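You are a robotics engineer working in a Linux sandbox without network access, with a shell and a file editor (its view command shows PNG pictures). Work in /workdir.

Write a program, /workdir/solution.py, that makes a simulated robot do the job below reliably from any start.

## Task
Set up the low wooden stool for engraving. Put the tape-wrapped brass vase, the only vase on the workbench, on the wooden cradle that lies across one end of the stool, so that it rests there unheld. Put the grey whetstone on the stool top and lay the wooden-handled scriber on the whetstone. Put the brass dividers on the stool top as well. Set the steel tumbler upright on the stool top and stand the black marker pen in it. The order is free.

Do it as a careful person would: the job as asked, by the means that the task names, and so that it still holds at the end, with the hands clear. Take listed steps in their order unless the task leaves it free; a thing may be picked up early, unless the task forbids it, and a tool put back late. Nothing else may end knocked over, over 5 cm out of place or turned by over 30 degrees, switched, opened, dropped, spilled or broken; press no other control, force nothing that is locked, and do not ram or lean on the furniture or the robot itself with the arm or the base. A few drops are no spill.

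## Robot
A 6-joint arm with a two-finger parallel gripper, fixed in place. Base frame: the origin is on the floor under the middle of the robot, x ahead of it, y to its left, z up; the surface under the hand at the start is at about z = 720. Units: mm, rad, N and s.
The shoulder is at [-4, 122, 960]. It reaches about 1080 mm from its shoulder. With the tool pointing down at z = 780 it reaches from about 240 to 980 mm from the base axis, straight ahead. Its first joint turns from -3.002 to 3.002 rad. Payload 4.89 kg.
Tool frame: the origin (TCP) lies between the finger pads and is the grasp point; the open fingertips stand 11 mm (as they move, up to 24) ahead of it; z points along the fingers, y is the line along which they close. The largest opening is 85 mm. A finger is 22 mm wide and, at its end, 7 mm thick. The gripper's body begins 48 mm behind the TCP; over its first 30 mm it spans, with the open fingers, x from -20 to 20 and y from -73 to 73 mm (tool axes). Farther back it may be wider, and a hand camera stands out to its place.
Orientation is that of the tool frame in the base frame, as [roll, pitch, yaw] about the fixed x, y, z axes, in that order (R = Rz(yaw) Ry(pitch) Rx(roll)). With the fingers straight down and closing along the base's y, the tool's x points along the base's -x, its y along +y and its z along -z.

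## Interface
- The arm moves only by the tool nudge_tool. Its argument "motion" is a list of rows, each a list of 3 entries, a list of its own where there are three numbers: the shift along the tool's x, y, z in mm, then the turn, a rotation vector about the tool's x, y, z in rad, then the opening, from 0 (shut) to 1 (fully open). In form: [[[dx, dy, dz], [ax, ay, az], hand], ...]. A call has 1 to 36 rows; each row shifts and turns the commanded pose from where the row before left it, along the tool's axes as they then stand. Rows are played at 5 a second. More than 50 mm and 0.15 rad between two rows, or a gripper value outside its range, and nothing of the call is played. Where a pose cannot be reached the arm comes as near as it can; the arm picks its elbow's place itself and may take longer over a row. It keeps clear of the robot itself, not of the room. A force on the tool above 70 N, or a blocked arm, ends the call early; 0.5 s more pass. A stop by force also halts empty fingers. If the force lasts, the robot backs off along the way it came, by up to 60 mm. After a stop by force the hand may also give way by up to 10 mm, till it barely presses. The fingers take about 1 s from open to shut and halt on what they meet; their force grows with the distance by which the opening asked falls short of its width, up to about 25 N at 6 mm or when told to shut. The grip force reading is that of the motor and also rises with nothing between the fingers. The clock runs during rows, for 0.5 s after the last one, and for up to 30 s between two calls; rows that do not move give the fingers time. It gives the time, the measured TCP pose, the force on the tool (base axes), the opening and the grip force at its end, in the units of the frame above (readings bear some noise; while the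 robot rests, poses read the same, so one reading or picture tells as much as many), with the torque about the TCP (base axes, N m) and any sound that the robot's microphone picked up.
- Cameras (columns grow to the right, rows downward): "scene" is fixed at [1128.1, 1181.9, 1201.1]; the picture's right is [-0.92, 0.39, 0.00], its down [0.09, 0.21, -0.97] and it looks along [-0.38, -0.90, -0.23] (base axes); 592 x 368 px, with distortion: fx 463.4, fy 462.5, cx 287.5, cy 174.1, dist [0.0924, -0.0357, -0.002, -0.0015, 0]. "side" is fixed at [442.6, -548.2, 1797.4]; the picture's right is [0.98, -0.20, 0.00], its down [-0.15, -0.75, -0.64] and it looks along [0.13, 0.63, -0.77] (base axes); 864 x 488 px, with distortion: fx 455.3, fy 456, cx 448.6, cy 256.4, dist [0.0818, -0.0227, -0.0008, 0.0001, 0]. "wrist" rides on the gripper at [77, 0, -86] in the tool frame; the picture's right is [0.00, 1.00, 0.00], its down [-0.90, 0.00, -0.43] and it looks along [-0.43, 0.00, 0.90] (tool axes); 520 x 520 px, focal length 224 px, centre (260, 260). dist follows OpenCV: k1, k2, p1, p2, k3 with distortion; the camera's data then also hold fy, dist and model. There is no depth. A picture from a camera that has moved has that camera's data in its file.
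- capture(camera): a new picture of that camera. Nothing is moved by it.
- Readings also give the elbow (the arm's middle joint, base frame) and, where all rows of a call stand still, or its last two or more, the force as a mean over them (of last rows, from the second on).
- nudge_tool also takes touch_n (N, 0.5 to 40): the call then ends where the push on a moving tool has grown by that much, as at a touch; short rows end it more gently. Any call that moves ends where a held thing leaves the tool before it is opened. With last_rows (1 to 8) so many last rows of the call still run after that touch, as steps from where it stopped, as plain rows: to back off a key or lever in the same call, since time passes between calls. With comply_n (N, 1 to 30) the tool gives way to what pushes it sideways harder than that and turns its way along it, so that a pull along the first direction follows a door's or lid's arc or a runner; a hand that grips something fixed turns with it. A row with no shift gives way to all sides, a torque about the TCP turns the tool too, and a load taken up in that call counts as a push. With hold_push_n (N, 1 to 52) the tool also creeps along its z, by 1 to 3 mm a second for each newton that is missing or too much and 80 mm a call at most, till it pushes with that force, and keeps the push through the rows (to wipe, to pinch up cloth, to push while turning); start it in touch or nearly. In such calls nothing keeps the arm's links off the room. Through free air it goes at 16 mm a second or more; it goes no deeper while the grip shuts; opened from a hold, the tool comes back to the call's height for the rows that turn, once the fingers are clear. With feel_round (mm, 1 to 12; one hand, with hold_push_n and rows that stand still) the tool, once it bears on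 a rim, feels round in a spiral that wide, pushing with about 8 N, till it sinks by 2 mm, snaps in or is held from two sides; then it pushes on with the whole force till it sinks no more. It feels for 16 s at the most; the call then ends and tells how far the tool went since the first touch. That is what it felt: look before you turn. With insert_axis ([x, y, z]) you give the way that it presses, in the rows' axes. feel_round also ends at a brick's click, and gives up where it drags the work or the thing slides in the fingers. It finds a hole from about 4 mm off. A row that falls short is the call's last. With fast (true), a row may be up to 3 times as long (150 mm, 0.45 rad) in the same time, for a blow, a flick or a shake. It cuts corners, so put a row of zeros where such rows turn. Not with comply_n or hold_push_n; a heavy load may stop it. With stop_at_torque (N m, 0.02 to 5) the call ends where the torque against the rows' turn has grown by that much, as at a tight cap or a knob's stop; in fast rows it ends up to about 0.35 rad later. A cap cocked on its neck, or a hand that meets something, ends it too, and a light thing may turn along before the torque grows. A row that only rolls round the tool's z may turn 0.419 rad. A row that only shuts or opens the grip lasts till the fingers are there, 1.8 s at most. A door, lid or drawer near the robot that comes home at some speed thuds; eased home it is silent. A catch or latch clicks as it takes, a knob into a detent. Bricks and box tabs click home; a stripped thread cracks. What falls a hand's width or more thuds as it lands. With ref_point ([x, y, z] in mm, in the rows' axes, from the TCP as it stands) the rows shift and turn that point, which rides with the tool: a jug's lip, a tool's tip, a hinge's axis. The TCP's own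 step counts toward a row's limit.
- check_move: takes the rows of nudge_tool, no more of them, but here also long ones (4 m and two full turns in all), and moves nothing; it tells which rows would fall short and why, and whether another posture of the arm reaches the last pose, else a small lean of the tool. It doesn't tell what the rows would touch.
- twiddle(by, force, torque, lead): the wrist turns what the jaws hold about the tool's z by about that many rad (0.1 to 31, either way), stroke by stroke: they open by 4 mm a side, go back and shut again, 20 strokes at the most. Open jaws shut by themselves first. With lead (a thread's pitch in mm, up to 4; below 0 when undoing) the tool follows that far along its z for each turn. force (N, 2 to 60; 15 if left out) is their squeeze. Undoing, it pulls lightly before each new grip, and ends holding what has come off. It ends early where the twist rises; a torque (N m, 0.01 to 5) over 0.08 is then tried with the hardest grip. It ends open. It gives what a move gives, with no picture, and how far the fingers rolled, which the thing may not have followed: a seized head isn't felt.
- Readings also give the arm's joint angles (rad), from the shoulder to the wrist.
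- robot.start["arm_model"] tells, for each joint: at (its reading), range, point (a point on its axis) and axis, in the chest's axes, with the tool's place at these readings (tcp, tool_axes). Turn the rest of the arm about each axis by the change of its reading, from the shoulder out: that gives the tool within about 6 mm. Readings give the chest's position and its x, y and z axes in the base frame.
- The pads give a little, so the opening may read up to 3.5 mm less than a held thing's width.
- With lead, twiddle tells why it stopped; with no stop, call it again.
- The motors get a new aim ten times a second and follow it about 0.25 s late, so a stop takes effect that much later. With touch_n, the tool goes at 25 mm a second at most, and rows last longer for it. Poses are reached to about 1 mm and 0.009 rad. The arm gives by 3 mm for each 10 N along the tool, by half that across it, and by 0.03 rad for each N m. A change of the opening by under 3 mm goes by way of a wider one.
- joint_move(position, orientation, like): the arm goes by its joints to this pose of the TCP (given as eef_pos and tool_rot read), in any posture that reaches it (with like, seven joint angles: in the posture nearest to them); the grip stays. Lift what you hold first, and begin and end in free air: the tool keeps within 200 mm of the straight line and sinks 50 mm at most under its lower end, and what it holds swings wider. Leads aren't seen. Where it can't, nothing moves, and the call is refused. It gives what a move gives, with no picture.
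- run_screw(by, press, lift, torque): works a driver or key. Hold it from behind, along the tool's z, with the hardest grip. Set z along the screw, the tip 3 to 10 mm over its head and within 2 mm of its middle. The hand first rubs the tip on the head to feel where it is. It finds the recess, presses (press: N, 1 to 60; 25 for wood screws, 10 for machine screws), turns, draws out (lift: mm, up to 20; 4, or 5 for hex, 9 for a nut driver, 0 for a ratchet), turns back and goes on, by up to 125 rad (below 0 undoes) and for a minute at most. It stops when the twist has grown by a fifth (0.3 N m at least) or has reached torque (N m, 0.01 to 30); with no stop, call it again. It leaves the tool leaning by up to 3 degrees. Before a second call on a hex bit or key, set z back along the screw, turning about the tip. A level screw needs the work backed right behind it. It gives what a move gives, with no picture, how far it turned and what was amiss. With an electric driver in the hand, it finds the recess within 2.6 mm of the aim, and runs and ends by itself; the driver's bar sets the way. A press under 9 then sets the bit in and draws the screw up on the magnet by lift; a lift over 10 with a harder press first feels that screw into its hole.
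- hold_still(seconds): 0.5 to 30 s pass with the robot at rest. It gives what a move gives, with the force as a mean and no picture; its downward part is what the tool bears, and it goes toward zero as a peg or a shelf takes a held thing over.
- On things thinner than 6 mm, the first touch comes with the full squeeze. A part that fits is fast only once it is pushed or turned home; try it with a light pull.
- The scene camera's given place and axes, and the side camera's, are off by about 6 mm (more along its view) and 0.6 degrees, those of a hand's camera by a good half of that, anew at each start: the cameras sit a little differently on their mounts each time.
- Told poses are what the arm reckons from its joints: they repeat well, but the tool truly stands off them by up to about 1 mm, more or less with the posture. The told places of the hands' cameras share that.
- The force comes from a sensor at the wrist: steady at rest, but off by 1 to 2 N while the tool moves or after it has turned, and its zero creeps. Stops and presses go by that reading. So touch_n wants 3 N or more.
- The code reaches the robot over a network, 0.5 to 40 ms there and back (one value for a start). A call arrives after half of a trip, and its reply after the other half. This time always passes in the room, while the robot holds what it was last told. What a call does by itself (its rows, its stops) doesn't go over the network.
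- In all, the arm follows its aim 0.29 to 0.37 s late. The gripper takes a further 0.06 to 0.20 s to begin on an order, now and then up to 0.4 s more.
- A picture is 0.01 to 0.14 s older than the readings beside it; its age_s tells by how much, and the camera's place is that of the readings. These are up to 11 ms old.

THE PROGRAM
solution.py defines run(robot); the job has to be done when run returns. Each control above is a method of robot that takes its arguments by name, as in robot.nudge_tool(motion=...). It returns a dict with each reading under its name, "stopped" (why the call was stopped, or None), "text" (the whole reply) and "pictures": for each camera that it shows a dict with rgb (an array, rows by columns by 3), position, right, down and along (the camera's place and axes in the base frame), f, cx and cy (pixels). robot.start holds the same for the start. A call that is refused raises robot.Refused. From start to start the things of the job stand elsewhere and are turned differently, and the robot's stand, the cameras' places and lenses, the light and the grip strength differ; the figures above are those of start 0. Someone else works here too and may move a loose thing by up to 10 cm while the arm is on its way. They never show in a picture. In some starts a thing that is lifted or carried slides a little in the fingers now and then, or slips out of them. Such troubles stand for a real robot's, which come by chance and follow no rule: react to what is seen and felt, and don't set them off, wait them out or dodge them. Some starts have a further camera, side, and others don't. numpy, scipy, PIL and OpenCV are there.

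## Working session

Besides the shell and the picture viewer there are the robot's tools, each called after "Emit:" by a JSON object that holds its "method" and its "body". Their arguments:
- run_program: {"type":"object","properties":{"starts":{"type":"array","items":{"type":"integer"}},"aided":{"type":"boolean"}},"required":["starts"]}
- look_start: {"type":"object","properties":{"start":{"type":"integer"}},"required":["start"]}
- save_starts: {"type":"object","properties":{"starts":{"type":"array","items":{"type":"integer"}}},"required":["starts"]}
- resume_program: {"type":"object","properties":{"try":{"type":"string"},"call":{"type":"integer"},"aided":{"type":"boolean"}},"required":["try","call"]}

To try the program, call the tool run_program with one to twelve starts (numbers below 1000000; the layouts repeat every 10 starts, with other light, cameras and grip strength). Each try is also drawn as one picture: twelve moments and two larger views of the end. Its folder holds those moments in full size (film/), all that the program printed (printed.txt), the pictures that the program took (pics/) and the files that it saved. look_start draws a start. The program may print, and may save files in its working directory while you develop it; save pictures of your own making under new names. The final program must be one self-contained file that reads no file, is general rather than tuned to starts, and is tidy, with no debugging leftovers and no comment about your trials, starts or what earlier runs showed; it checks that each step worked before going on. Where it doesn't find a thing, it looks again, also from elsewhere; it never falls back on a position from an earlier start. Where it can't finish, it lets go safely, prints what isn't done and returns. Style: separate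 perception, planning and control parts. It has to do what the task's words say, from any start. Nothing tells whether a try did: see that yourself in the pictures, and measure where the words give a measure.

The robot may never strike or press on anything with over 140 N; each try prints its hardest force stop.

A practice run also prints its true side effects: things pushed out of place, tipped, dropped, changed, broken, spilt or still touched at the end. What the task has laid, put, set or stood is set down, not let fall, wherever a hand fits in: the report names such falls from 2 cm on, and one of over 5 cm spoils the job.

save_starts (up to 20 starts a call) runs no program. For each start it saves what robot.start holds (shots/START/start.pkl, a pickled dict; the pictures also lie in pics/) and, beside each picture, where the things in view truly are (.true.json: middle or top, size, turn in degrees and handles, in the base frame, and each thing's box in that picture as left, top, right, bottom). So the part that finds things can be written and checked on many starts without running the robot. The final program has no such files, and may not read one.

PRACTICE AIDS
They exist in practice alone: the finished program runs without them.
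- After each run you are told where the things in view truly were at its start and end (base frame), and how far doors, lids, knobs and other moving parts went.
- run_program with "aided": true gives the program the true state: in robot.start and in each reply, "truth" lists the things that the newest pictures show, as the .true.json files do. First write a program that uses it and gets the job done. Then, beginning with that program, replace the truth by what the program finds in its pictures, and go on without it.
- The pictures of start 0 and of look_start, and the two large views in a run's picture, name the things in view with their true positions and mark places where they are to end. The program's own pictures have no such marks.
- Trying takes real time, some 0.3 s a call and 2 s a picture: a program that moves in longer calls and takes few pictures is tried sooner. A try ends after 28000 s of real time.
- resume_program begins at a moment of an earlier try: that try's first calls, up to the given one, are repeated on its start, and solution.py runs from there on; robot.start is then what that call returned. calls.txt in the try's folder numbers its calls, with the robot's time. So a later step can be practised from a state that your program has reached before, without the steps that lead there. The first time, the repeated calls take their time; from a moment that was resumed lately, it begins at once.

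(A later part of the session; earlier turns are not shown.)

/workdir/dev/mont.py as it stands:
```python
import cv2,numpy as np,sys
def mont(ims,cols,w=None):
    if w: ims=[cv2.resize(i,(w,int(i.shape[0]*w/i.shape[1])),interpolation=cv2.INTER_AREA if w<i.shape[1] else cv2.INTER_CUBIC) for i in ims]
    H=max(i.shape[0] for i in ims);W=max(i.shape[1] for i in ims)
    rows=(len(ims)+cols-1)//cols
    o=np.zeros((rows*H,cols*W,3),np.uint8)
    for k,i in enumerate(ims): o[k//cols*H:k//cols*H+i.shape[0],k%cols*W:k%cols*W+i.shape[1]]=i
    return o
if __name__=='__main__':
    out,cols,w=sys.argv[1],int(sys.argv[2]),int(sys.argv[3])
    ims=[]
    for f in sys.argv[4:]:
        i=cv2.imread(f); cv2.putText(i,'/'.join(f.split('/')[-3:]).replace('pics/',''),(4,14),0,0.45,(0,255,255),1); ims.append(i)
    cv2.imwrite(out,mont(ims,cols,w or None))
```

```bash
cd /workdir && ls -la . src dev runs && wc -l src/*.py && cat src/a_model.py
```

```text
.:
total 80
drwxr-xr-x  9 agent agent  4096 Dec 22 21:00 .
drwxr-xr-x 22 root  root   4096 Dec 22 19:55 ..
drwxr-xr-x  2 agent agent  4096 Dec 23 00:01 dev
drwxr-xr-x  2 agent agent  4096 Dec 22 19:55 pics
drwxr-xr-x 28 agent agent  4096 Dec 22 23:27 runs
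drwxr-xr-x 21 agent agent  4096 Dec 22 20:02 shots
-rw-r--r--  1 agent agent 41235 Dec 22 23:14 solution.py
drwxr-xr-x  2 agent agent  4096 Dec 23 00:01 src
drwxr-xr-x  3 agent agent  4096 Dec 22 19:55 start0
drwxr-xr-x  2 agent agent  4096 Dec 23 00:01 tmp

dev:
total 128
drwxr-xr-x 2 agent agent 4096 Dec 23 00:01 .
drwxr-xr-x 9 agent agent 4096 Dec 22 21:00 ..
-rw-r--r-- 1 agent agent 4220 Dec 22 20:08 base0.py
-rw-r--r-- 1 agent agent 3347 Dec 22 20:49 cal0.py
-rw-r--r-- 1 agent agent  484 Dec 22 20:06 cam.py
-rw-r--r-- 1 agent agent 1179 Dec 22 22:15 chk.py
-rw-r--r-- 1 agent agent  574 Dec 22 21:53 dbg1.py
-rw-r--r-- 1 agent agent 3588 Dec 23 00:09 ds.py
-rw-r--r-- 1 agent agent 1371 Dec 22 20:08 ex1.py
-rw-r--r-- 1 agent agent 1462 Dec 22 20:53 ex2.py
-rw-r--r-- 1 agent agent  657 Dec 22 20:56 ex3.py
-rw-r--r-- 1 agent agent 7162 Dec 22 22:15 ex4.py
-rw-r--r-- 1 agent agent 4536 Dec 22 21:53 ex5.py
-rw-r--r-- 1 agent agent 4187 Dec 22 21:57 ex6.py
-rw-r--r-- 1 agent agent 5274 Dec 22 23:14 ex7.py
-rw-r--r-- 1 agent agent 1135 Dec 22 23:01 ex8.py
-rw-r--r-- 1 agent agent 2013 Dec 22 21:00 feas.py
-rw-r--r-- 1 agent agent 1318 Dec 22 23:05 feas2.py
-rw-r--r-- 1 agent agent  770 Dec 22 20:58 hand.py
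-rw-r--r-- 1 agent agent  748 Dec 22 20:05 mont.py
-rw-r--r-- 1 agent agent  639 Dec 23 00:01 p1.py
-rw-r--r-- 1 agent agent  992 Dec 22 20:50 prof.py
-rw-r--r-- 1 agent agent  941 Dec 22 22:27 prof2.py
-rw-r--r-- 1 agent agent  852 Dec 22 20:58 stand.py
-rw-r--r-- 1 agent agent  650 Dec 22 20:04 summ.py
-rw-r--r-- 1 agent agent 1066 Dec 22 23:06 t1.py
-rw-r--r-- 1 agent agent  699 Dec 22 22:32 t2.py

runs:
total 112
drwxr-xr-x 28 agent agent 4096 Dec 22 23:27 .
drwxr-xr-x  9 agent agent 4096 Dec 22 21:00 ..
drwxr-xr-x  4 agent agent 4096 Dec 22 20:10 002_start0
drwxr-xr-x  4 agent agent 4096 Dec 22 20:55 003_start0
drwxr-xr-x  4 agent agent 4096 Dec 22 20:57 004_start2
drwxr-xr-x  4 agent agent 4096 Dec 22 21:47 005_start0
drwxr-xr-x  4 agent agent 4096 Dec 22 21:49 006_start0
drwxr-xr-x  4 agent agent 4096 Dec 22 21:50 007_start4
drwxr-xr-x  4 agent agent 4096 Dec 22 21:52 008_start4
drwxr-xr-x  4 agent agent 4096 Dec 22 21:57 009_start4
drwxr-xr-x  4 agent agent 4096 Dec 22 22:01 010_start4
drwxr-xr-x  4 agent agent 4096 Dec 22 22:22 011_start0
drwxr-xr-x  4 agent agent 4096 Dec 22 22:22 011_start1
drwxr-xr-x  4 agent agent 4096 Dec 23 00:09 012_start1
drwxr-xr-x  4 agent agent 4096 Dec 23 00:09 012_start7
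drwxr-xr-x  4 agent agent 4096 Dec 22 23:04 013_start7
drwxr-xr-x  4 agent agent 4096 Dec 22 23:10 014_start0
drwxr-xr-x  4 agent agent 4096 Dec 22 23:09 014_start1
drwxr-xr-x  4 agent agent 4096 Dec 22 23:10 014_start2
drwxr-xr-x  4 agent agent 4096 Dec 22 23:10 014_start7
drwxr-xr-x  4 agent agent 4096 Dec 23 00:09 015_start15
drwxr-xr-x  4 agent agent 4096 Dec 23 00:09 015_start3
drwxr-xr-x  4 agent agent 4096 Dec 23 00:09 015_start6
drwxr-xr-x  4 agent agent 4096 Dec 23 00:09 015_start8
drwxr-xr-x  4 agent agent 4096 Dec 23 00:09 016_start10
drwxr-xr-x  4 agent agent 4096 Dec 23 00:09 016_start12
drwxr-xr-x  4 agent agent 4096 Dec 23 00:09 016_start14
drwxr-xr-x  4 agent agent 4096 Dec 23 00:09 016_start9

src:
total 76
drwxr-xr-x 2 agent agent  4096 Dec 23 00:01 .
drwxr-xr-x 9 agent agent  4096 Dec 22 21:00 ..
-rw-r--r-- 1 agent agent  6340 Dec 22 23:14 a_model.py
-rw-r--r-- 1 agent agent  7354 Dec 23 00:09 b_find.py
-rw-r--r-- 1 agent agent  7159 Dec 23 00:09 b_look.py
-rw-r--r-- 1 agent agent  6671 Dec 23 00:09 b_view.py
-rw-r--r-- 1 agent agent 13631 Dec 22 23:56 c_plan.py
-rw-r--r-- 1 agent agent 11526 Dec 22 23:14 c_task.py
-rw-r--r-- 1 agent agent  4996 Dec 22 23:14 d_control.py
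  175 src/a_model.py
  131 src/b_find.py
  125 src/b_look.py
  130 src/b_view.py
  277 src/c_plan.py
  201 src/c_task.py
  111 src/d_control.py
 1150 total
"""Set up the engraver's stool: vase on the cradle; whetstone, scriber, dividers, tumbler and pen on the top.

Parts: shapes and frames, perception, planning, control, and the job itself.
Units are mm, rad, N and s. Poses are 4 x 4 matrices in the robot's base frame.
"""
import itertools
from dataclasses import dataclass, field, replace

import cv2
import numpy as np
from scipy.optimize import least_squares
from scipy.spatial.transform import Rotation, Slerp

# ======================================================================================
# Frames and shapes
# ======================================================================================

UP = np.array([0.0, 0.0, 1.0])


def unit(v):
    return v / np.maximum(np.linalg.norm(v, axis=-1, keepdims=True), 1e-9)


def wrap(angle):
    return (angle + np.pi) % (2 * np.pi) - np.pi


def shift(x=0.0, y=0.0, z=0.0):
    pose = np.eye(4)
    pose[:3, 3] = x, y, z
    return pose


def turn(axis, angle):
    """Rotation about 'x', 'y' or 'z'; an array of angles gives a stack of poses."""
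    i, j = {"x": (1, 2), "y": (2, 0), "z": (0, 1)}[axis]
    pose = np.tile(np.eye(4), np.shape(angle) + (1, 1))
    pose[..., i, i] = pose[..., j, j] = np.cos(angle)
    pose[..., j, i] = np.sin(angle)
    pose[..., i, j] = -np.sin(angle)
    return pose


def twist(vector):
    """Pose from a shift and a rotation vector."""
    pose = shift(*vector[:3])
    pose[:3, :3] = Rotation.from_rotvec(vector[3:]).as_matrix()
    return pose


def inverse(pose):
    return np.linalg.inv(pose)


def apply(pose, points):
    """Points (n, 3) carried by one pose, or by each of a stack of poses."""
    return points @ np.swapaxes(pose[..., :3, :3], -1, -2) + pose[..., None, :3, 3]


def heading(pose):
    return np.arctan2(pose[..., 1, 0], pose[..., 0, 0])


def roll_pitch_yaw(pose):
    yaw = heading(pose)
    rest = turn("z", -yaw) @ pose
    return [float(np.arctan2(-rest[1, 2], rest[1, 1])), float(np.arctan2(-rest[2, 0], rest[0, 0])), float(yaw)]


def distance(a, b):
    return float(np.linalg.norm(a[:3, 3] - b[:3, 3]))


def angle_between(a, b):
    return float(np.arccos(np.clip(unit(a) @ unit(b), -1, 1)))


def levelled(poses, up):
    """The poses, each turned about its origin by the least that makes its own vector `up` vertical."""
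    now = poses[..., :3, :3] @ up
    axis = np.cross(now, UP)
    angle = np.arctan2(np.linalg.norm(axis, axis=-1), now[..., 2])
    result = poses.copy()
    result[..., :3, :3] = Rotation.from_rotvec(unit(axis) * angle[..., None]).as_matrix() @ poses[..., :3, :3]
    return result


class Box:
    def __init__(self, x, y, z):
        self.low, self.high = np.array([x, y, z], float).T

    def distance(self, points):
        excess = np.maximum(self.low - points, points - self.high)
        return np.linalg.norm(np.maximum(excess, 0), axis=-1) + np.minimum(excess.max(-1), 0)

    def corners(self):
        return np.array(list(itertools.product(*zip(self.low, self.high))))

    def hull(self):
        counts = np.ceil((self.high - self.low) / 30).astype(int) + 1
        return np.array(list(itertools.product(*map(np.linspace, self.low, self.high, counts))))


class Lathe:
    """A body of revolution about z, from (height, radius) pairs; a hollow one is only its wall."""

    def __init__(self, profile, hollow=False):
        self.height, self.radii = np.array(profile, float).T
        self.hollow = hollow

    def radius(self, height):
        return np.interp(height, self.height, self.radii)

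    def distance(self, points):
        r, h = np.hypot(points[..., 0], points[..., 1]), points[..., 2]
        outline = [(self.height[0], 0.0), *zip(self.height, self.radii)]
        if not self.hollow:
            outline.append((self.height[-1], 0.0))
        nearest = np.full(r.shape, np.inf)
        for (h0, r0), (h1, r1) in zip(outline, outline[1:]):
            t = np.clip(((h - h0) * (h1 - h0) + (r - r0) * (r1 - r0)) / ((h1 - h0) ** 2 + (r1 - r0) ** 2), 0, 1)
            nearest = np.minimum(nearest, np.hypot(h - h0 - t * (h1 - h0), r - r0 - t * (r1 - r0)))
        inside = (h > self.height[0]) & (h < self.height[-1]) & (r < self.radius(h)) & (not self.hollow)
        return np.where(inside, -nearest, nearest)

    def rings(self, heights, count):
        angle = np.arange(count) * 2 * np.pi / count
        r = self.radius(heights)[:, None]
        return np.stack(np.broadcast_arrays(r * np.cos(angle), r * np.sin(angle), heights[:, None]), -1)

    def hull(self):
        return self.rings(np.linspace(self.height[0], self.height[-1], 7), 10).reshape(-1, 3)


BENCH_HEIGHT = 720.0        # nominal; measured during the survey
STOOL_HEIGHT = 255.0
STOOL_HALF = (225.0, 116.5)
RAIL_HEIGHT = 38.0
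CRADLE_SEAT = (152.0, 9.0)  # where on the stool the search for the gap between the rails begins

VASE = Lathe([(0, 55), (7, 55), (15, 45), (28, 30), (42, 20), (60, 14), (82, 14), (100, 15), (112, 22), (130, 38),
              (155, 52), (185, 59.5), (205, 56), (228, 42), (238, 30), (250, 22), (260, 17.5), (273, 17.5)])
TUMBLER = Lathe([(0, 31.5), (122, 41.2)])
TUMBLER_WALL = Lathe([(0, 29.5), (122, 39.2)], hollow=True)
TUMBLER_FLOOR = 7.0
PEN_HALF, PEN_RADIUS = 53.5, 7.5

# Stool: origin amid its top, x towards the cradle. Cradle: origin amid the gap, level with the rails' tops.
# Vase and tumbler: origin amid the foot. The rest: origin in the middle, x along it, to its point or cap.
SHAPES = {
    "stool": Box((-225, 225), (-116.5, 116.5), (-STOOL_HEIGHT, 0)),
    "cradle": Box((-62, 62), (-138, 138), (-RAIL_HEIGHT, 0)),
    "vase": VASE,
    "tumbler": TUMBLER,
    "whetstone": Box((-49, 49), (-26, 26), (-12.5, 12.5)),
    "scriber": Box((-64, 64), (-6.5, 6.5), (-6, 6)),
    "dividers": Box((-108, 108), (-13, 13), (-4, 4)),
    "pen": Box((-PEN_HALF, PEN_HALF), (-PEN_RADIUS, PEN_RADIUS), (-PEN_RADIUS, PEN_RADIUS)),
}
REST_HEIGHT = {"vase": 0.0, "tumbler": 0.0, "whetstone": 12.5, "scriber": 6.0, "dividers": 4.0, "pen": PEN_RADIUS}


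@dataclass
class World:
    """What is known of the bench: its height, the things' poses, and clutter as (shape, pose) pairs."""
    bench: float = BENCH_HEIGHT
    poses: dict = field(default_factory=dict)
    clutter: list = field(default_factory=list)


class Setback(Exception):
    """A step did not work out; it may be tried again."""
```

```bash
cd /workdir && cat src/b_view.py src/b_look.py
```

```text
# ======================================================================================
# Perception
# ======================================================================================

def camera_pose(picture):
    """The camera's pose as told: x to the right, y down, z along its view."""
    left, _, right = np.linalg.svd(np.transpose([picture[axis] for axis in ("right", "down", "along")]))
    pose = shift(*picture["position"])
    pose[:3, :3] = left @ right
    return pose


def colour_tones(rgb):
    """Lightness, warmth (red over blue) and greenness, all as logarithms."""
    red, green, blue = np.moveaxis(np.log(rgb.astype(np.float32) + 10), -1, 0)
    return np.stack([(red + green + blue) / 3, red - blue, green - (red + blue) / 2], -1)


class Calibration:
    """How the hand camera truly sits on its mount, and the tones in which it shows white; both learned from its pictures."""
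    SPREAD = np.array([4, 4, 4, 0.006, 0.006, 0.006])  # of the mount's error
    ENOUGH = 30

    def __init__(self):
        self.mount, self.white = np.eye(4), np.zeros(3)
        self.cameras, self.features, self.bright, self.pairs, self.rays = [], [], [], [], []

    def add(self, picture):
        """Take in a picture: its bright tones, and the features that it shares with the earlier ones."""
        if len(self.cameras) >= self.ENOUGH:
            return
        rgb = picture["rgb"][:int(0.55 * len(picture["rgb"]))]
        tones = colour_tones(rgb[::4, ::4]).reshape(-1, 3)
        self.bright.append(tones[(tones[:, 0] >= np.percentile(tones[:, 0], 60)) & (rgb[::4, ::4].max(-1).ravel() < 245)])
        spots, codes = cv2.SIFT_create(1200, contrastThreshold=0.02).detectAndCompute(cv2.cvtColor(rgb, cv2.COLOR_RGB2GRAY), None)
        if len(spots) < 2:
            return
        pixels = np.array([spot.pt for spot in spots]) + 0.25 - (picture["cx"], picture["cy"])
        rays = unit(np.c_[pixels, np.full(len(pixels), picture["f"])])
        for number, (earlier_rays, earlier_codes) in enumerate(self.features):
            for best, second in cv2.BFMatcher().knnMatch(codes, earlier_codes, k=2):
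                if best.distance < 0.7 * second.distance:
                    self.pairs.append((len(self.features), number))
                    self.rays.append((rays[best.queryIdx], earlier_rays[best.trainIdx]))
        self.cameras.append(camera_pose(picture))
        self.features.append((rays, codes))

    def solve(self):
        """Find the mount under which the rays to shared features meet."""
        self.white = np.median(np.concatenate(self.bright), 0)
        if len(self.pairs) < 50:
            return
        told, pairs, rays = np.array(self.cameras), np.array(self.pairs).T, np.swapaxes(self.rays, 0, 1)

        def misses(error):
            cameras = (told @ twist(error * self.SPREAD))[pairs]
            first, second = np.einsum("knij,knj->kni", cameras[..., :3, :3], rays)
            base = cameras[1, :, :3, 3] - cameras[0, :, :3, 3]
            lever = np.hypot(*np.linalg.norm(np.cross(base, [first, second]), axis=-1))
            return 250 * (base * np.cross(first, second)).sum(-1) / (lever + 5)

        error, likely = np.zeros(6), np.abs(misses(np.zeros(6))) < 10
        for scale in (3.0, 1.0, 0.5):
            error = least_squares(lambda x: np.r_[misses(x)[likely], 0.5 * x], error, loss="cauchy", f_scale=scale, ftol=1e-5).x
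        self.mount = twist(error * self.SPREAD)


def edge_field(tones):
    """Edges as a vector at twice their normal's angle, of length near 1 on any clear edge."""
    smooth = cv2.GaussianBlur(tones * np.float32((1, 1.2, 2)), (0, 0), 0.8)
    dx, dy = (cv2.Sobel(smooth, cv2.CV_32F, *order, scale=1 / 8) for order in ((1, 0), (0, 1)))
    doubled = np.stack([(dx * dx - dy * dy).sum(-1), 2 * (dx * dy).sum(-1)], -1)
    strength = np.sqrt(np.linalg.norm(doubled, axis=-1))
    return doubled / ((strength + 1e-6) * (cv2.dilate(strength, np.ones((3, 3))) + 0.03))[..., None]


class View:
    """A picture of the hand camera, made ready for matching. `in_sight` lists point sets that ride with the hand."""

    def __init__(self, picture, calibration, in_sight):
        self.told, self.calibration = camera_pose(picture), calibration
        self.focus, self.centre = picture["f"], np.array([picture["cx"], picture["cy"]]) - 0.5
        self.tones = colour_tones(picture["rgb"])
        self.size = self.tones.shape[:2]
        self.hand = np.zeros(self.size, np.float32)
        for points in in_sight:
            self.paint(self.hand, points, 1)
        self.hand = cv2.dilate(self.hand, np.ones((9, 9)))
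        self.tones -= np.float32((np.percentile(self.tones[..., 0][self.hand == 0], 85), *calibration.white[1:]))
        edges = edge_field(self.tones)
        self.edges = {False: edges, True: 1.8 * cv2.GaussianBlur(edges, (0, 0), 1.8)}
        self.likenesses = {}

    @property
    def pose(self):
        return self.told @ self.calibration.mount

    def pixels(self, local):
        """Where points in the camera's frame appear."""
        return (local[..., :2] * (self.focus / np.maximum(local[..., 2:], 1)) + self.centre).astype(np.float32)

    def paint(self, layer, points, value):
        local = apply(inverse(self.pose), points)
        if (local[:, 2] > 15).sum() > 2:
            cv2.fillConvexPoly(layer, cv2.convexHull(self.pixels(local[local[:, 2] > 15]).round().astype(np.int32)), value)

    def horizon(self, solids):
        """For each pixel, how far the camera can see before the hand or one of the solids is in the way."""
        layer = np.full(self.size, 1e4, np.float32)
        hulls = [apply(pose, shape.hull()) for shape, pose in solids]
        for reach, k in sorted(((np.linalg.norm(hull.mean(0) - self.pose[:3, 3]), k) for k, hull in enumerate(hulls)), reverse=True):
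            self.paint(layer, hulls[k], reach)
        return layer * (1 - self.hand)

    def likeness(self, material):
        """How well each pixel's colour suits the material, from 0 to 1."""
        if material not in self.likenesses:
            low, high = np.float32(MATERIALS[material]).T
            excess = np.maximum(0, np.maximum(low - self.tones, self.tones - high)) / np.float32(TONE_SLACK)
            self.likenesses[material] = np.exp(-0.5 * (excess ** 2).sum(-1))
        return self.likenesses[material]


def sample(layer, pixels):
    """The layer's values at pixels (n, 2); zero outside the picture."""
    padded = np.zeros((len(pixels) // 512 + 1, 512, 2), np.float32)
    padded.reshape(-1, 2)[:len(pixels)] = pixels
    return cv2.remap(layer, padded, None, cv2.INTER_LINEAR).reshape(-1, *layer.shape[2:])[:len(pixels)]


# Ranges of lightness, warmth and greenness, counted from the picture's white; and how far a colour may stray from them.
MATERIALS = {
    "brass": ((-1.5, 0.3), (0.33, 1.4), (0.075, 0.3)),
    "gilt": ((-0.8, 0.4), (0.1, 0.6), (0.045, 0.16)),
    "black": ((-3.5, -0.9), (-0.15, 0.04), (-0.03, 0.02)),
    "hollow": ((-3.5, -1.2), (-0.02, 0.6), (-0.03, 0.12)),
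    "steel": ((-1.5, -0.45), (-0.12, 0.1), (-0.015, 0.02)),
    "stone": ((-0.75, -0.35), (0.05, 0.13), (0.015, 0.04)),
    "handle": ((-1.1, -0.35), (0.45, 0.85), (-0.05, 0.02)),
    "pale wood": ((-0.8, -0.15), (0.24, 0.4), (0.0, 0.06)),
    "dark wood": ((-0.9, -0.45), (0.35, 0.52), (-0.03, 0.01)),
}
TONE_SLACK = (0.12, 0.04, 0.015)


def eyes_of(cameras):
    """Where the cameras are in a thing's frame, from the poses that carry that frame into theirs."""
    return -np.einsum("nji,nj->ni", cameras[:, :3, :3], cameras[:, :3, 3])


class Patch:
    """A flat part of a thing, seen from where its z points; or a rod along x, which shows any eye this profile.

    `depth` is how far inside and outside the outline its colour is compared.
    """

    def __init__(self, corners, material, depth, pose=np.eye(4), rod=False):
        self.material, self.depth, self.pose, self.rod = material, depth, np.float32(pose), rod
        closed = np.c_[[*corners, corners[0]], np.zeros(len(corners) + 1)]
        way = np.r_[0, np.cumsum(np.linalg.norm(np.diff(closed, axis=0), axis=1))]
        marks = np.arange(0.5, way[-1], max(4.0, way[-1] / 90))
        self.points = np.float32([np.interp(marks, way, column) for column in closed.T]).T
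        self.tangents = np.float32(np.diff(closed, axis=0))[np.searchsorted(way, marks) - 1]

    def outline(self, cameras, stride):
        """Pose numbers, and the points and outward normals of the outline in the camera's frame."""
        frames = cameras @ self.pose
        if self.rod:
            eyes = eyes_of(frames)
            frames = frames @ np.float32(turn("x", np.arctan2(-eyes[:, 1], eyes[:, 2])))
        facing = np.flatnonzero(unit(eyes_of(frames))[:, 2] > 0.15)
        points = apply(frames[facing], self.points[::stride])
        normals = np.cross(points, self.tangents[::stride] @ frames[facing, :3, :3].swapaxes(1, 2))
        return np.repeat(facing, points.shape[1]), points.reshape(-1, 3), normals.reshape(-1, 3)


class Contour:
    """Where the side of a round thing, or a rim, turns away from the eye."""

    def __init__(self, lathe, spacing, material, depth):
        self.lathe, self.material, self.depth = lathe, material, depth
        side, bevel = np.arange(4, lathe.height[-1], spacing), np.radians(np.arange(15, 90, 15))
        heights = np.r_[side, 0 * bevel, 0 * bevel + lathe.height[-1]]
        rise = np.r_[np.arctan2(lathe.radius(side - 4) - lathe.radius(side + 4), 8), -bevel, bevel][:, None, None]
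        rings = lathe.rings(heights, 25)
        self.points = np.float32(rings).reshape(-1, 3)
        self.normals = np.float32(np.cos(rise) * unit(rings * (1, 1, 0)) + np.sin(rise) * UP).reshape(-1, 3)

    def outline(self, cameras, stride):
        points, normals, eyes = self.points[::stride], self.normals[::stride], eyes_of(cameras)
        slant = np.abs(eyes @ normals.T - (points * normals).sum(-1))
        numbers, chosen = np.nonzero(slant < 0.125 * np.linalg.norm(eyes - points.mean(0), axis=1)[:, None])
        if len(self.lathe.height) > 2:
            onward = points[chosen] + np.float32([30, 60, 95, 135, 175])[:, None, None] * unit(eyes[numbers] - points[chosen])
            radius = np.interp(onward[..., 2], self.lathe.height, self.lathe.radii, left=0, right=0)
            visible = (np.hypot(onward[..., 0], onward[..., 1]) > radius - 3).all(0)
            numbers, chosen = numbers[visible], chosen[visible]
        turned = np.einsum("nij,knj->kni", cameras[numbers, :3, :3], np.array([points[chosen], normals[chosen]]))
        return numbers, turned[0] + cameras[numbers, :3, 3], turned[1]


def strip(*stations):
    """Corners of a shape that is symmetric about x, from (x, half width) pairs."""
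    return [(x, -half) for x, half in stations] + [(x, half) for x, half in stations[::-1]]


def disc(radius, x=0.0):
    return [(x + radius * np.cos(angle), radius * np.sin(angle)) for angle in np.arange(36) * np.pi / 18]


@dataclass
class Look:
    """How a thing looks in one way of resting: its pose over the spot, and its parts, the most telling one first."""
    rest: np.ndarray
    parts: list
    rings: tuple  # a height, and radii round the spot that lie on the first part and mostly off it
    step: float   # of the search over a surface
    turns: tuple  # the headings that the search tries


def headings(count, period=2 * np.pi):
    return np.arange(count) * period / count


def stone_look(roll, width, height):
    face = Patch(strip((-49, width / 2), (49, width / 2)), "stone", 7, turn("x", -roll) @ shift(z=height / 2))
    return Look(shift(z=height / 2) @ turn("x", roll), [face], (height, width / 3, 62), 7, headings(16, np.pi))


VASE_PARTS = [Contour(VASE, 7, "brass", 8), Patch(disc(14), "hollow", 5, shift(z=273))]
TUMBLER_MOUTH = Patch(disc(41), "hollow", 7, shift(z=122))
TUMBLER_SIDE = Contour(TUMBLER, 6, "steel", 7)
LOOKS = {
    "stool": [Look(shift(z=STOOL_HEIGHT), [Patch(strip((-225, 116.5), (225, 116.5)), "pale wood", 22)],
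                   (STOOL_HEIGHT, 60, 280), 20, headings(30, np.pi))],
    "cradle": [Look(shift(z=RAIL_HEIGHT), [Patch(strip((x - 14, 132), (x + 14, 132)), "dark wood", 9) for x in (-45, 45)],
                    (RAIL_HEIGHT, 48, 160), 8, headings(30, np.pi))],
    "vase": [Look(np.eye(4), VASE_PARTS, (190, 35, 100), 8, headings(1)),
             Look(shift(-170, 0, 55) @ turn("y", np.pi / 2 - 0.024), VASE_PARTS, (59, 30, 100), 12, headings(30))],
    "tumbler": [Look(np.eye(4), [TUMBLER_MOUTH, TUMBLER_SIDE], (122, 30, 55), 6, headings(1)),
                Look(shift(-61, 0, 31.4) @ turn("y", np.pi / 2 - 0.079), [TUMBLER_SIDE, TUMBLER_MOUTH], (36, 24, 90), 9, headings(24)),
                Look(shift(z=122) @ turn("y", np.pi), [TUMBLER_SIDE, Patch(disc(31), "steel", 7, turn("y", np.pi))],
                     (70, 24, 75), 6, headings(1))],
    "whetstone": [stone_look(0, 52, 25), stone_look(np.pi / 2, 25, 52)],
    "scriber": [Look(shift(25, 0, 6), [Patch(strip((-62, 6.3), (-30, 6.3), (5, 4.8)), "handle", 4, rod=True),
                                       Patch(strip((15, 2), (50, 2)), "steel", 2, rod=True)], (6, 3, 25), 4, headings(48))],
    "dividers": [Look(shift(z=4), [Patch(strip((-48, 9.5), (71, 4.5)), "brass", 3, shift(z=2)),
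                                   Patch(strip((-87, 10), (-48, 9.5)), "steel", 4, shift(z=2)),
                                   Patch(disc(12, -99), "steel", 4, shift(z=3))], (6, 5, 25), 4, headings(60))],
    "pen": [Look(shift(8, 0, PEN_RADIUS), [Patch(strip((-53, 6.3), (6, 6.8)), "black", 4, rod=True),
                                           Patch(strip((6, 7), (17, 7)), "gilt", 4, rod=True),
                                           Patch(strip((17, 7.3), (54, 7)), "black", 4, rod=True)], (PEN_RADIUS, 3, 25), 4, headings(36))],
}
```

```bash
cd /workdir && cat src/b_find.py dev/ds.py dev/p1.py
```

```text
@dataclass
class Sighting:
    score: float
    pose: np.ndarray


class Finder:
    """Looks for one thing in some views, by how well its outline meets edges and encloses its colours."""

    def __init__(self, world, name, views):
        self.world, self.name, self.views = world, name, views
        self.horizons = {}

    def horizon(self, view, level):
        """How far the view sees towards things that rest at that level."""
        raised = level > self.world.bench + STOOL_HEIGHT / 2
        if (id(view), raised) not in self.horizons:
            names = {"vase", "tumbler", *(() if raised else ("stool", "cradle"))} - {self.name}
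            self.horizons[id(view), raised] = view.horizon([(SHAPES[n], p) for n, p in self.world.poses.items() if n in names])
        return self.horizons[id(view), raised]

    def in_sight(self, view, points, level):
        """Pixels of camera-frame points, and what each is worth: nothing if hidden, and less from afar."""
        pixels, reach = view.pixels(points), np.linalg.norm(points, axis=-1)
        return pixels, ((sample(self.horizon(view, level), pixels) > reach) & (points[:, 2] > 25)) * np.minimum(1, (300 / reach) ** 2)

    def promise(self, look, spots):
        """How much of the thing's main colour shows close round each spot, and not farther out."""
        height, *radii = look.rings
        rings = np.array([(*corner, height) for radius in radii for corner in disc(radius)[::7][:5]])
        points = np.float32(spots[:, None] + rings).reshape(-1, 3)
        total, seen = np.zeros((2, len(points)))
        for view in self.views:
            pixels, worth = self.in_sight(view, apply(np.float32(inverse(view.pose)), points), spots[0, 2])
            total += worth * sample(view.likeness(look.parts[0].material), pixels)
            seen += worth
        inner, outer = (total.reshape(-1, 2, 5).sum(-1) / (seen.reshape(-1, 2, 5).sum(-1) + 0.5)).T
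        return inner * (1 - 0.8 * outer)

    def match(self, look, stands, rough=False):
        """Scores, up to about 1, of the thing at these stands: (x, y, z, heading)."""
        poses, stride = stand_poses(look, stands), 3 if rough else 1
        total, seen = np.zeros((2, len(stands)))
        for view in self.views:
            cameras = np.float32(inverse(view.pose) @ poses)
            ahead = np.flatnonzero(np.abs(cameras[:, :2, 3]).max(1) < 1.2 * cameras[:, 2, 3] + look.rings[0] + 100)
            for part in look.parts:
                numbers, points, normals = part.outline(cameras[ahead], stride)
                pixels, worth = self.in_sight(view, points, stands[0, 2])
                across = unit(normals[:, :2])
                edges = sample(view.edges[rough], pixels)
                edge = edges[:, 0] * (across[:, 0] ** 2 - across[:, 1] ** 2) + edges[:, 1] * 2 * across[:, 0] * across[:, 1]
                outward, likeness = across * (part.depth * view.focus / np.maximum(points[:, 2:], 25)), view.likeness(part.material)
                colour = sample(likeness, pixels - outward) - sample(likeness, pixels + outward)
                total += np.bincount(ahead[numbers], worth * (edge + colour) / 2, len(stands))
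                seen += np.bincount(ahead[numbers], worth, len(stands))
        return total / (seen + 12 / stride)

    def climb(self, look, stands, scales, rough):
        """The stands moved uphill in steps of these sizes, with their scores."""
        lever = np.abs(look.parts[0].points).max() + 15
        moves = np.array([(x, y, 0, by / lever) for x, y, by in itertools.product((0, -1, 1), repeat=3) if len(look.turns) > 1 or not by])
        for scale in scales:
            options = stands[:, None] + scale * moves
            scores = self.match(look, options.reshape(-1, 4), rough).reshape(options.shape[:2])
            stands = options[np.arange(len(options)), scores.argmax(1)]
        return stands, scores.max(1)

    def scan(self, look, spots):
        """The best sighting of one look on spots of one level, if any spot is promising."""
        promise = self.promise(look, spots)
        spots = spots[[k for k in np.argsort(-promise)[:min(1500, 50000 // len(look.turns))] if promise[k] > 0.1]]
        if not len(spots):
            return []
        stands = np.c_[np.repeat(spots, len(look.turns), 0), np.tile(look.turns, len(spots))]
        stands = distinct(stands, self.match(look, stands, rough=True), 20, 2.5 * look.step)
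        stands, scores = self.climb(look, stands, look.step * np.array([0.5, 0.5, 0.25]), rough=True)
        stands, scores = self.climb(look, distinct(stands, scores, 8, 4), (2, 1.5, 1), rough=False)
        if len(look.turns) > 1:
            stands = variants(look, stands[scores.argmax()])
            stands, scores = self.climb(look, distinct(stands, self.match(look, stands), 4, 4), (2, 1.5, 1), rough=False)
        lifts = stands[scores.argmax()] + np.outer((0, 2.5, 5), (0, 0, 1, 0))
        stands, scores = self.climb(look, lifts, (1.5, 1, 1, 0.6, 0.4), rough=False)
        return [Sighting(scores.max(), stand_poses(look, stands[scores.argmax()]))]

    def find(self, centre, radius):
        """The best sighting within that radius of a place, on whatever surface; its score is 0 if there is none."""
        sightings = [Sighting(0.0, None)]
        for look in LOOKS[self.name]:
            line = np.arange(-radius, radius + 1, look.step)
            spots = np.array([(x, y, 0.0) for x in line for y in line if np.hypot(x, y) <= radius]) + (*centre[:2], 0)
            spots[:, 2] = ground(self.world, self.name, spots)
            for level in np.unique(spots[:, 2]):
                sightings += self.scan(look, spots[spots[:, 2] == level])
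        return max(sightings, key=lambda sighting: sighting.score)


def stand_poses(look, stands):
    poses = turn("z", stands[..., 3])
    poses[..., :3, 3] = stands[..., :3]
    return poses @ look.rest


def variants(look, stand):
    """The stand slid along the thing's length, either way round: such poses look much alike."""
    slides = np.array([turn("z", flip) @ shift(by) for flip in (0, np.pi) for by in range(-40, 41, 2)])
    frames = stand_poses(look, stand) @ inverse(look.rest) @ slides
    return np.c_[frames[:, :3, 3], heading(frames)]


def distinct(stands, scores, count, apart):
    """The best stands that differ from all better ones by their place or their heading."""
    stands, chosen = stands[np.argsort(-scores)[:200 * count]], []
    while len(stands) and len(chosen) < count:
        chosen.append(stands[0])
        stands = stands[(np.hypot(*(stands - stands[0])[:, :2].T) > apart) | (np.abs(wrap(stands[:, 3] - stands[0, 3])) > 0.6)]
    return np.array(chosen)


def ground(world, name, spots):
    """The height of the surface on which that thing would rest at each spot."""
    levels = np.full(len(spots), world.bench)
    for support in {"stool": (), "cradle": ("stool",), "scriber": ("stool", "cradle", "whetstone")}.get(name, ("stool", "cradle")):
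        if support in world.poses:
            pose, shape = world.poses[support], SHAPES[support]
            local = apply(inverse(pose), spots * (1, 1, 0) + pose[2, 3] * UP)
            covered = (np.abs(local) <= np.maximum(shape.high, 1)).all(1)
            levels[covered] = np.maximum(levels[covered], apply(pose, shape.corners())[:, 2].max())
    return levels


import pickle,sys,glob,time,os
sys.path.insert(0,'dev')
from mont import mont
for f in ['a_model']+sorted(x[4:-3] for x in glob.glob('src/b_*.py'))[::-1]+['c_plan','c_task']: exec(compile(open(f'src/{f}.py').read(),f'src/{f}.py','exec'))
np.set_printoptions(precision=2,suppress=True,linewidth=220)
RUNS=sorted(glob.glob('runs/012*')+glob.glob('runs/015*')+glob.glob('runs/016*'))
def truth_poses(things):
    P={}
    for t in things:
        n=t['name'];c=t.get('centre',t.get('top'));y=np.radians(t.get('yaw',0));tl=t.get('tilt',0)
        if 'brass vase' in n: P['vase']=shift(c[0],c[1],c[2]-136.5) if tl<20 else shift(*c)@turn('z',y)@turn('y',np.pi/2)@shift(z=-136.5)
        elif 'tumbler' in n: P['tumbler']=shift(c[0],c[1],c[2]-61) if tl<20 else shift(*c)@turn('z',y)@turn('y',np.pi/2)@shift(z=-61)
        elif 'stool top' in n: P['stool']=shift(*c)@turn('z',y-np.pi/2)@shift(66)
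        elif 'vase cradle' in n: P['cradle']=shift(*c)@turn('z',y-np.pi/2)@shift(-21,-2,19)
        elif 'whetstone' in n: P['whetstone']=shift(*c)@turn('z',y+np.pi/2)
        elif 'scriber' in n: P['scriber']=shift(*c)@turn('z',y)@shift(-2,0,1)
        elif 'brass dividers' in n: P['dividers']=shift(*c)@turn('z',y)
        elif 'marker pen' in n: P['pen']=shift(*c)@turn('z',y+np.pi/2)@shift(5.5)
    return P
def load(r,which='all'):
    L=[d for d in pickle.load(open(r+'/log.pkl','rb')) if d['cam']=='wrist']
    f=r+f'/cal_{which}.pkl';c=Calibration()
    if not os.path.exists(f):
        for d in L:
            if d['tag'].startswith('survey') or which=='all' and d['tag'].split()[-1] in('view','ready','after'): c.add(d)
        c.solve();pickle.dump((c.mount,c.white),open(f,'wb'))
    c.mount,c.white=pickle.load(open(f,'rb'))
    return L,c,720
def view(d,c):
    v=View(d,c,[apply(d['tool'],p) for p in hand_outline(d['width'])]);v.d=d;return v
def ortho(v,P,z,nx,ny,res,grid=True):
    g=np.stack(np.broadcast_arrays((np.arange(nx)-(nx-1)/2)[None]*res,-(np.arange(ny)-(ny-1)/2)[:,None]*res,z),-1).astype(float)
    im=cv2.remap(v.d['rgb'][...,::-1],v.pixels(apply(inverse(v.pose)@P,g)),None,cv2.INTER_CUBIC).copy()
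    for k in range(-400,401,10) if grid else ():
        a=int(round((nx-1)/2+k/res))
        if k%50==0: cv2.putText(im,str(k),(a-8,12),0,.35,(0,255,0))
        for k2 in range(-400,401,10): cv2.circle(im,(a,int(round((ny-1)/2+k2/res))),1 if k%50==0 and k2%50==0 else 0,(255,255,0),-1)
    return im
def err(n,P,T):
    if P is None: return 'none'
    c={'vase':136.5,'tumbler':61}.get(n,0);d=apply(P,c*UP[None])[0]-apply(T,c*UP[None])[0]
    if n in('vase','tumbler'): a=np.degrees(angle_between(P[:3,2],T[:3,2]))
    else:
        per=np.pi if n in('stool','cradle','whetstone') else 2*np.pi;a=np.degrees((heading(P)-heading(T)+per/2)%per-per/2);d=T[:3,:3].T@d
    return '%5.1f %5.1f %5.1f %6.1f'%(*d,a)+(' !!!' if np.linalg.norm(d)>7 or abs(a)>5 else '')
def stand_of(look,P):
    S=P@inverse(look.rest);return np.r_[S[:3,3],heading(S)]
def look_of(n,P): return max(LOOKS[n],key=lambda l:l.rest[2,:3]@P[2,:3])
def crop(v,n,P,size=120,zoom=3,draw=True):
    c=v.pixels(apply(inverse(v.pose)@P,UP[None]*{'vase':136,'tumbler':61}.get(n,0)))[0]
    M=np.float32([[zoom,0,zoom*(size/2-c[0])],[0,zoom,zoom*(size/2-c[1])]])
    im=cv2.warpAffine(v.d['rgb'][...,::-1],M,(size*zoom,size*zoom),flags=cv2.INTER_CUBIC)
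    for part in look_of(n,P).parts if draw else ():
        _,p,_=part.outline(np.float32(inverse(v.pose)@P)[None],1)
        for q in v.pixels(p)@M[:,:2].T+M[:,2]: cv2.circle(im,tuple(np.clip(q,-99,9999).round().astype(int)),1,(0,255,0),-1)
    return im
exec(open('dev/ds.py').read())
names=sys.argv[1].split(',')
for r in [RUNS[int(k)] for k in sys.argv[2:]] or RUNS:
    L,c,b=load(r);S=[d for d in L if d['tag'].startswith('survey')];V=[view(d,c) for d in S];T={}
    for d in S: T.update(truth_poses(d['truth']))
    for n in names:
        order=['stool','cradle','vase','tumbler'];w=World(poses={m:T[m] for m in (order[:order.index(n)] if n in order else order)})
        t=time.time();s=Finder(w,n,V).find((560,150),1000) if n!='cradle' else Finder(w,n,V).find(T['stool'][:3,3],220)
        print(f'{r[5:]:12s}{n:10s}{s.score:5.2f} {time.time()-t:4.1f}s',err(n,s.pose,T[n]),flush=True)
```

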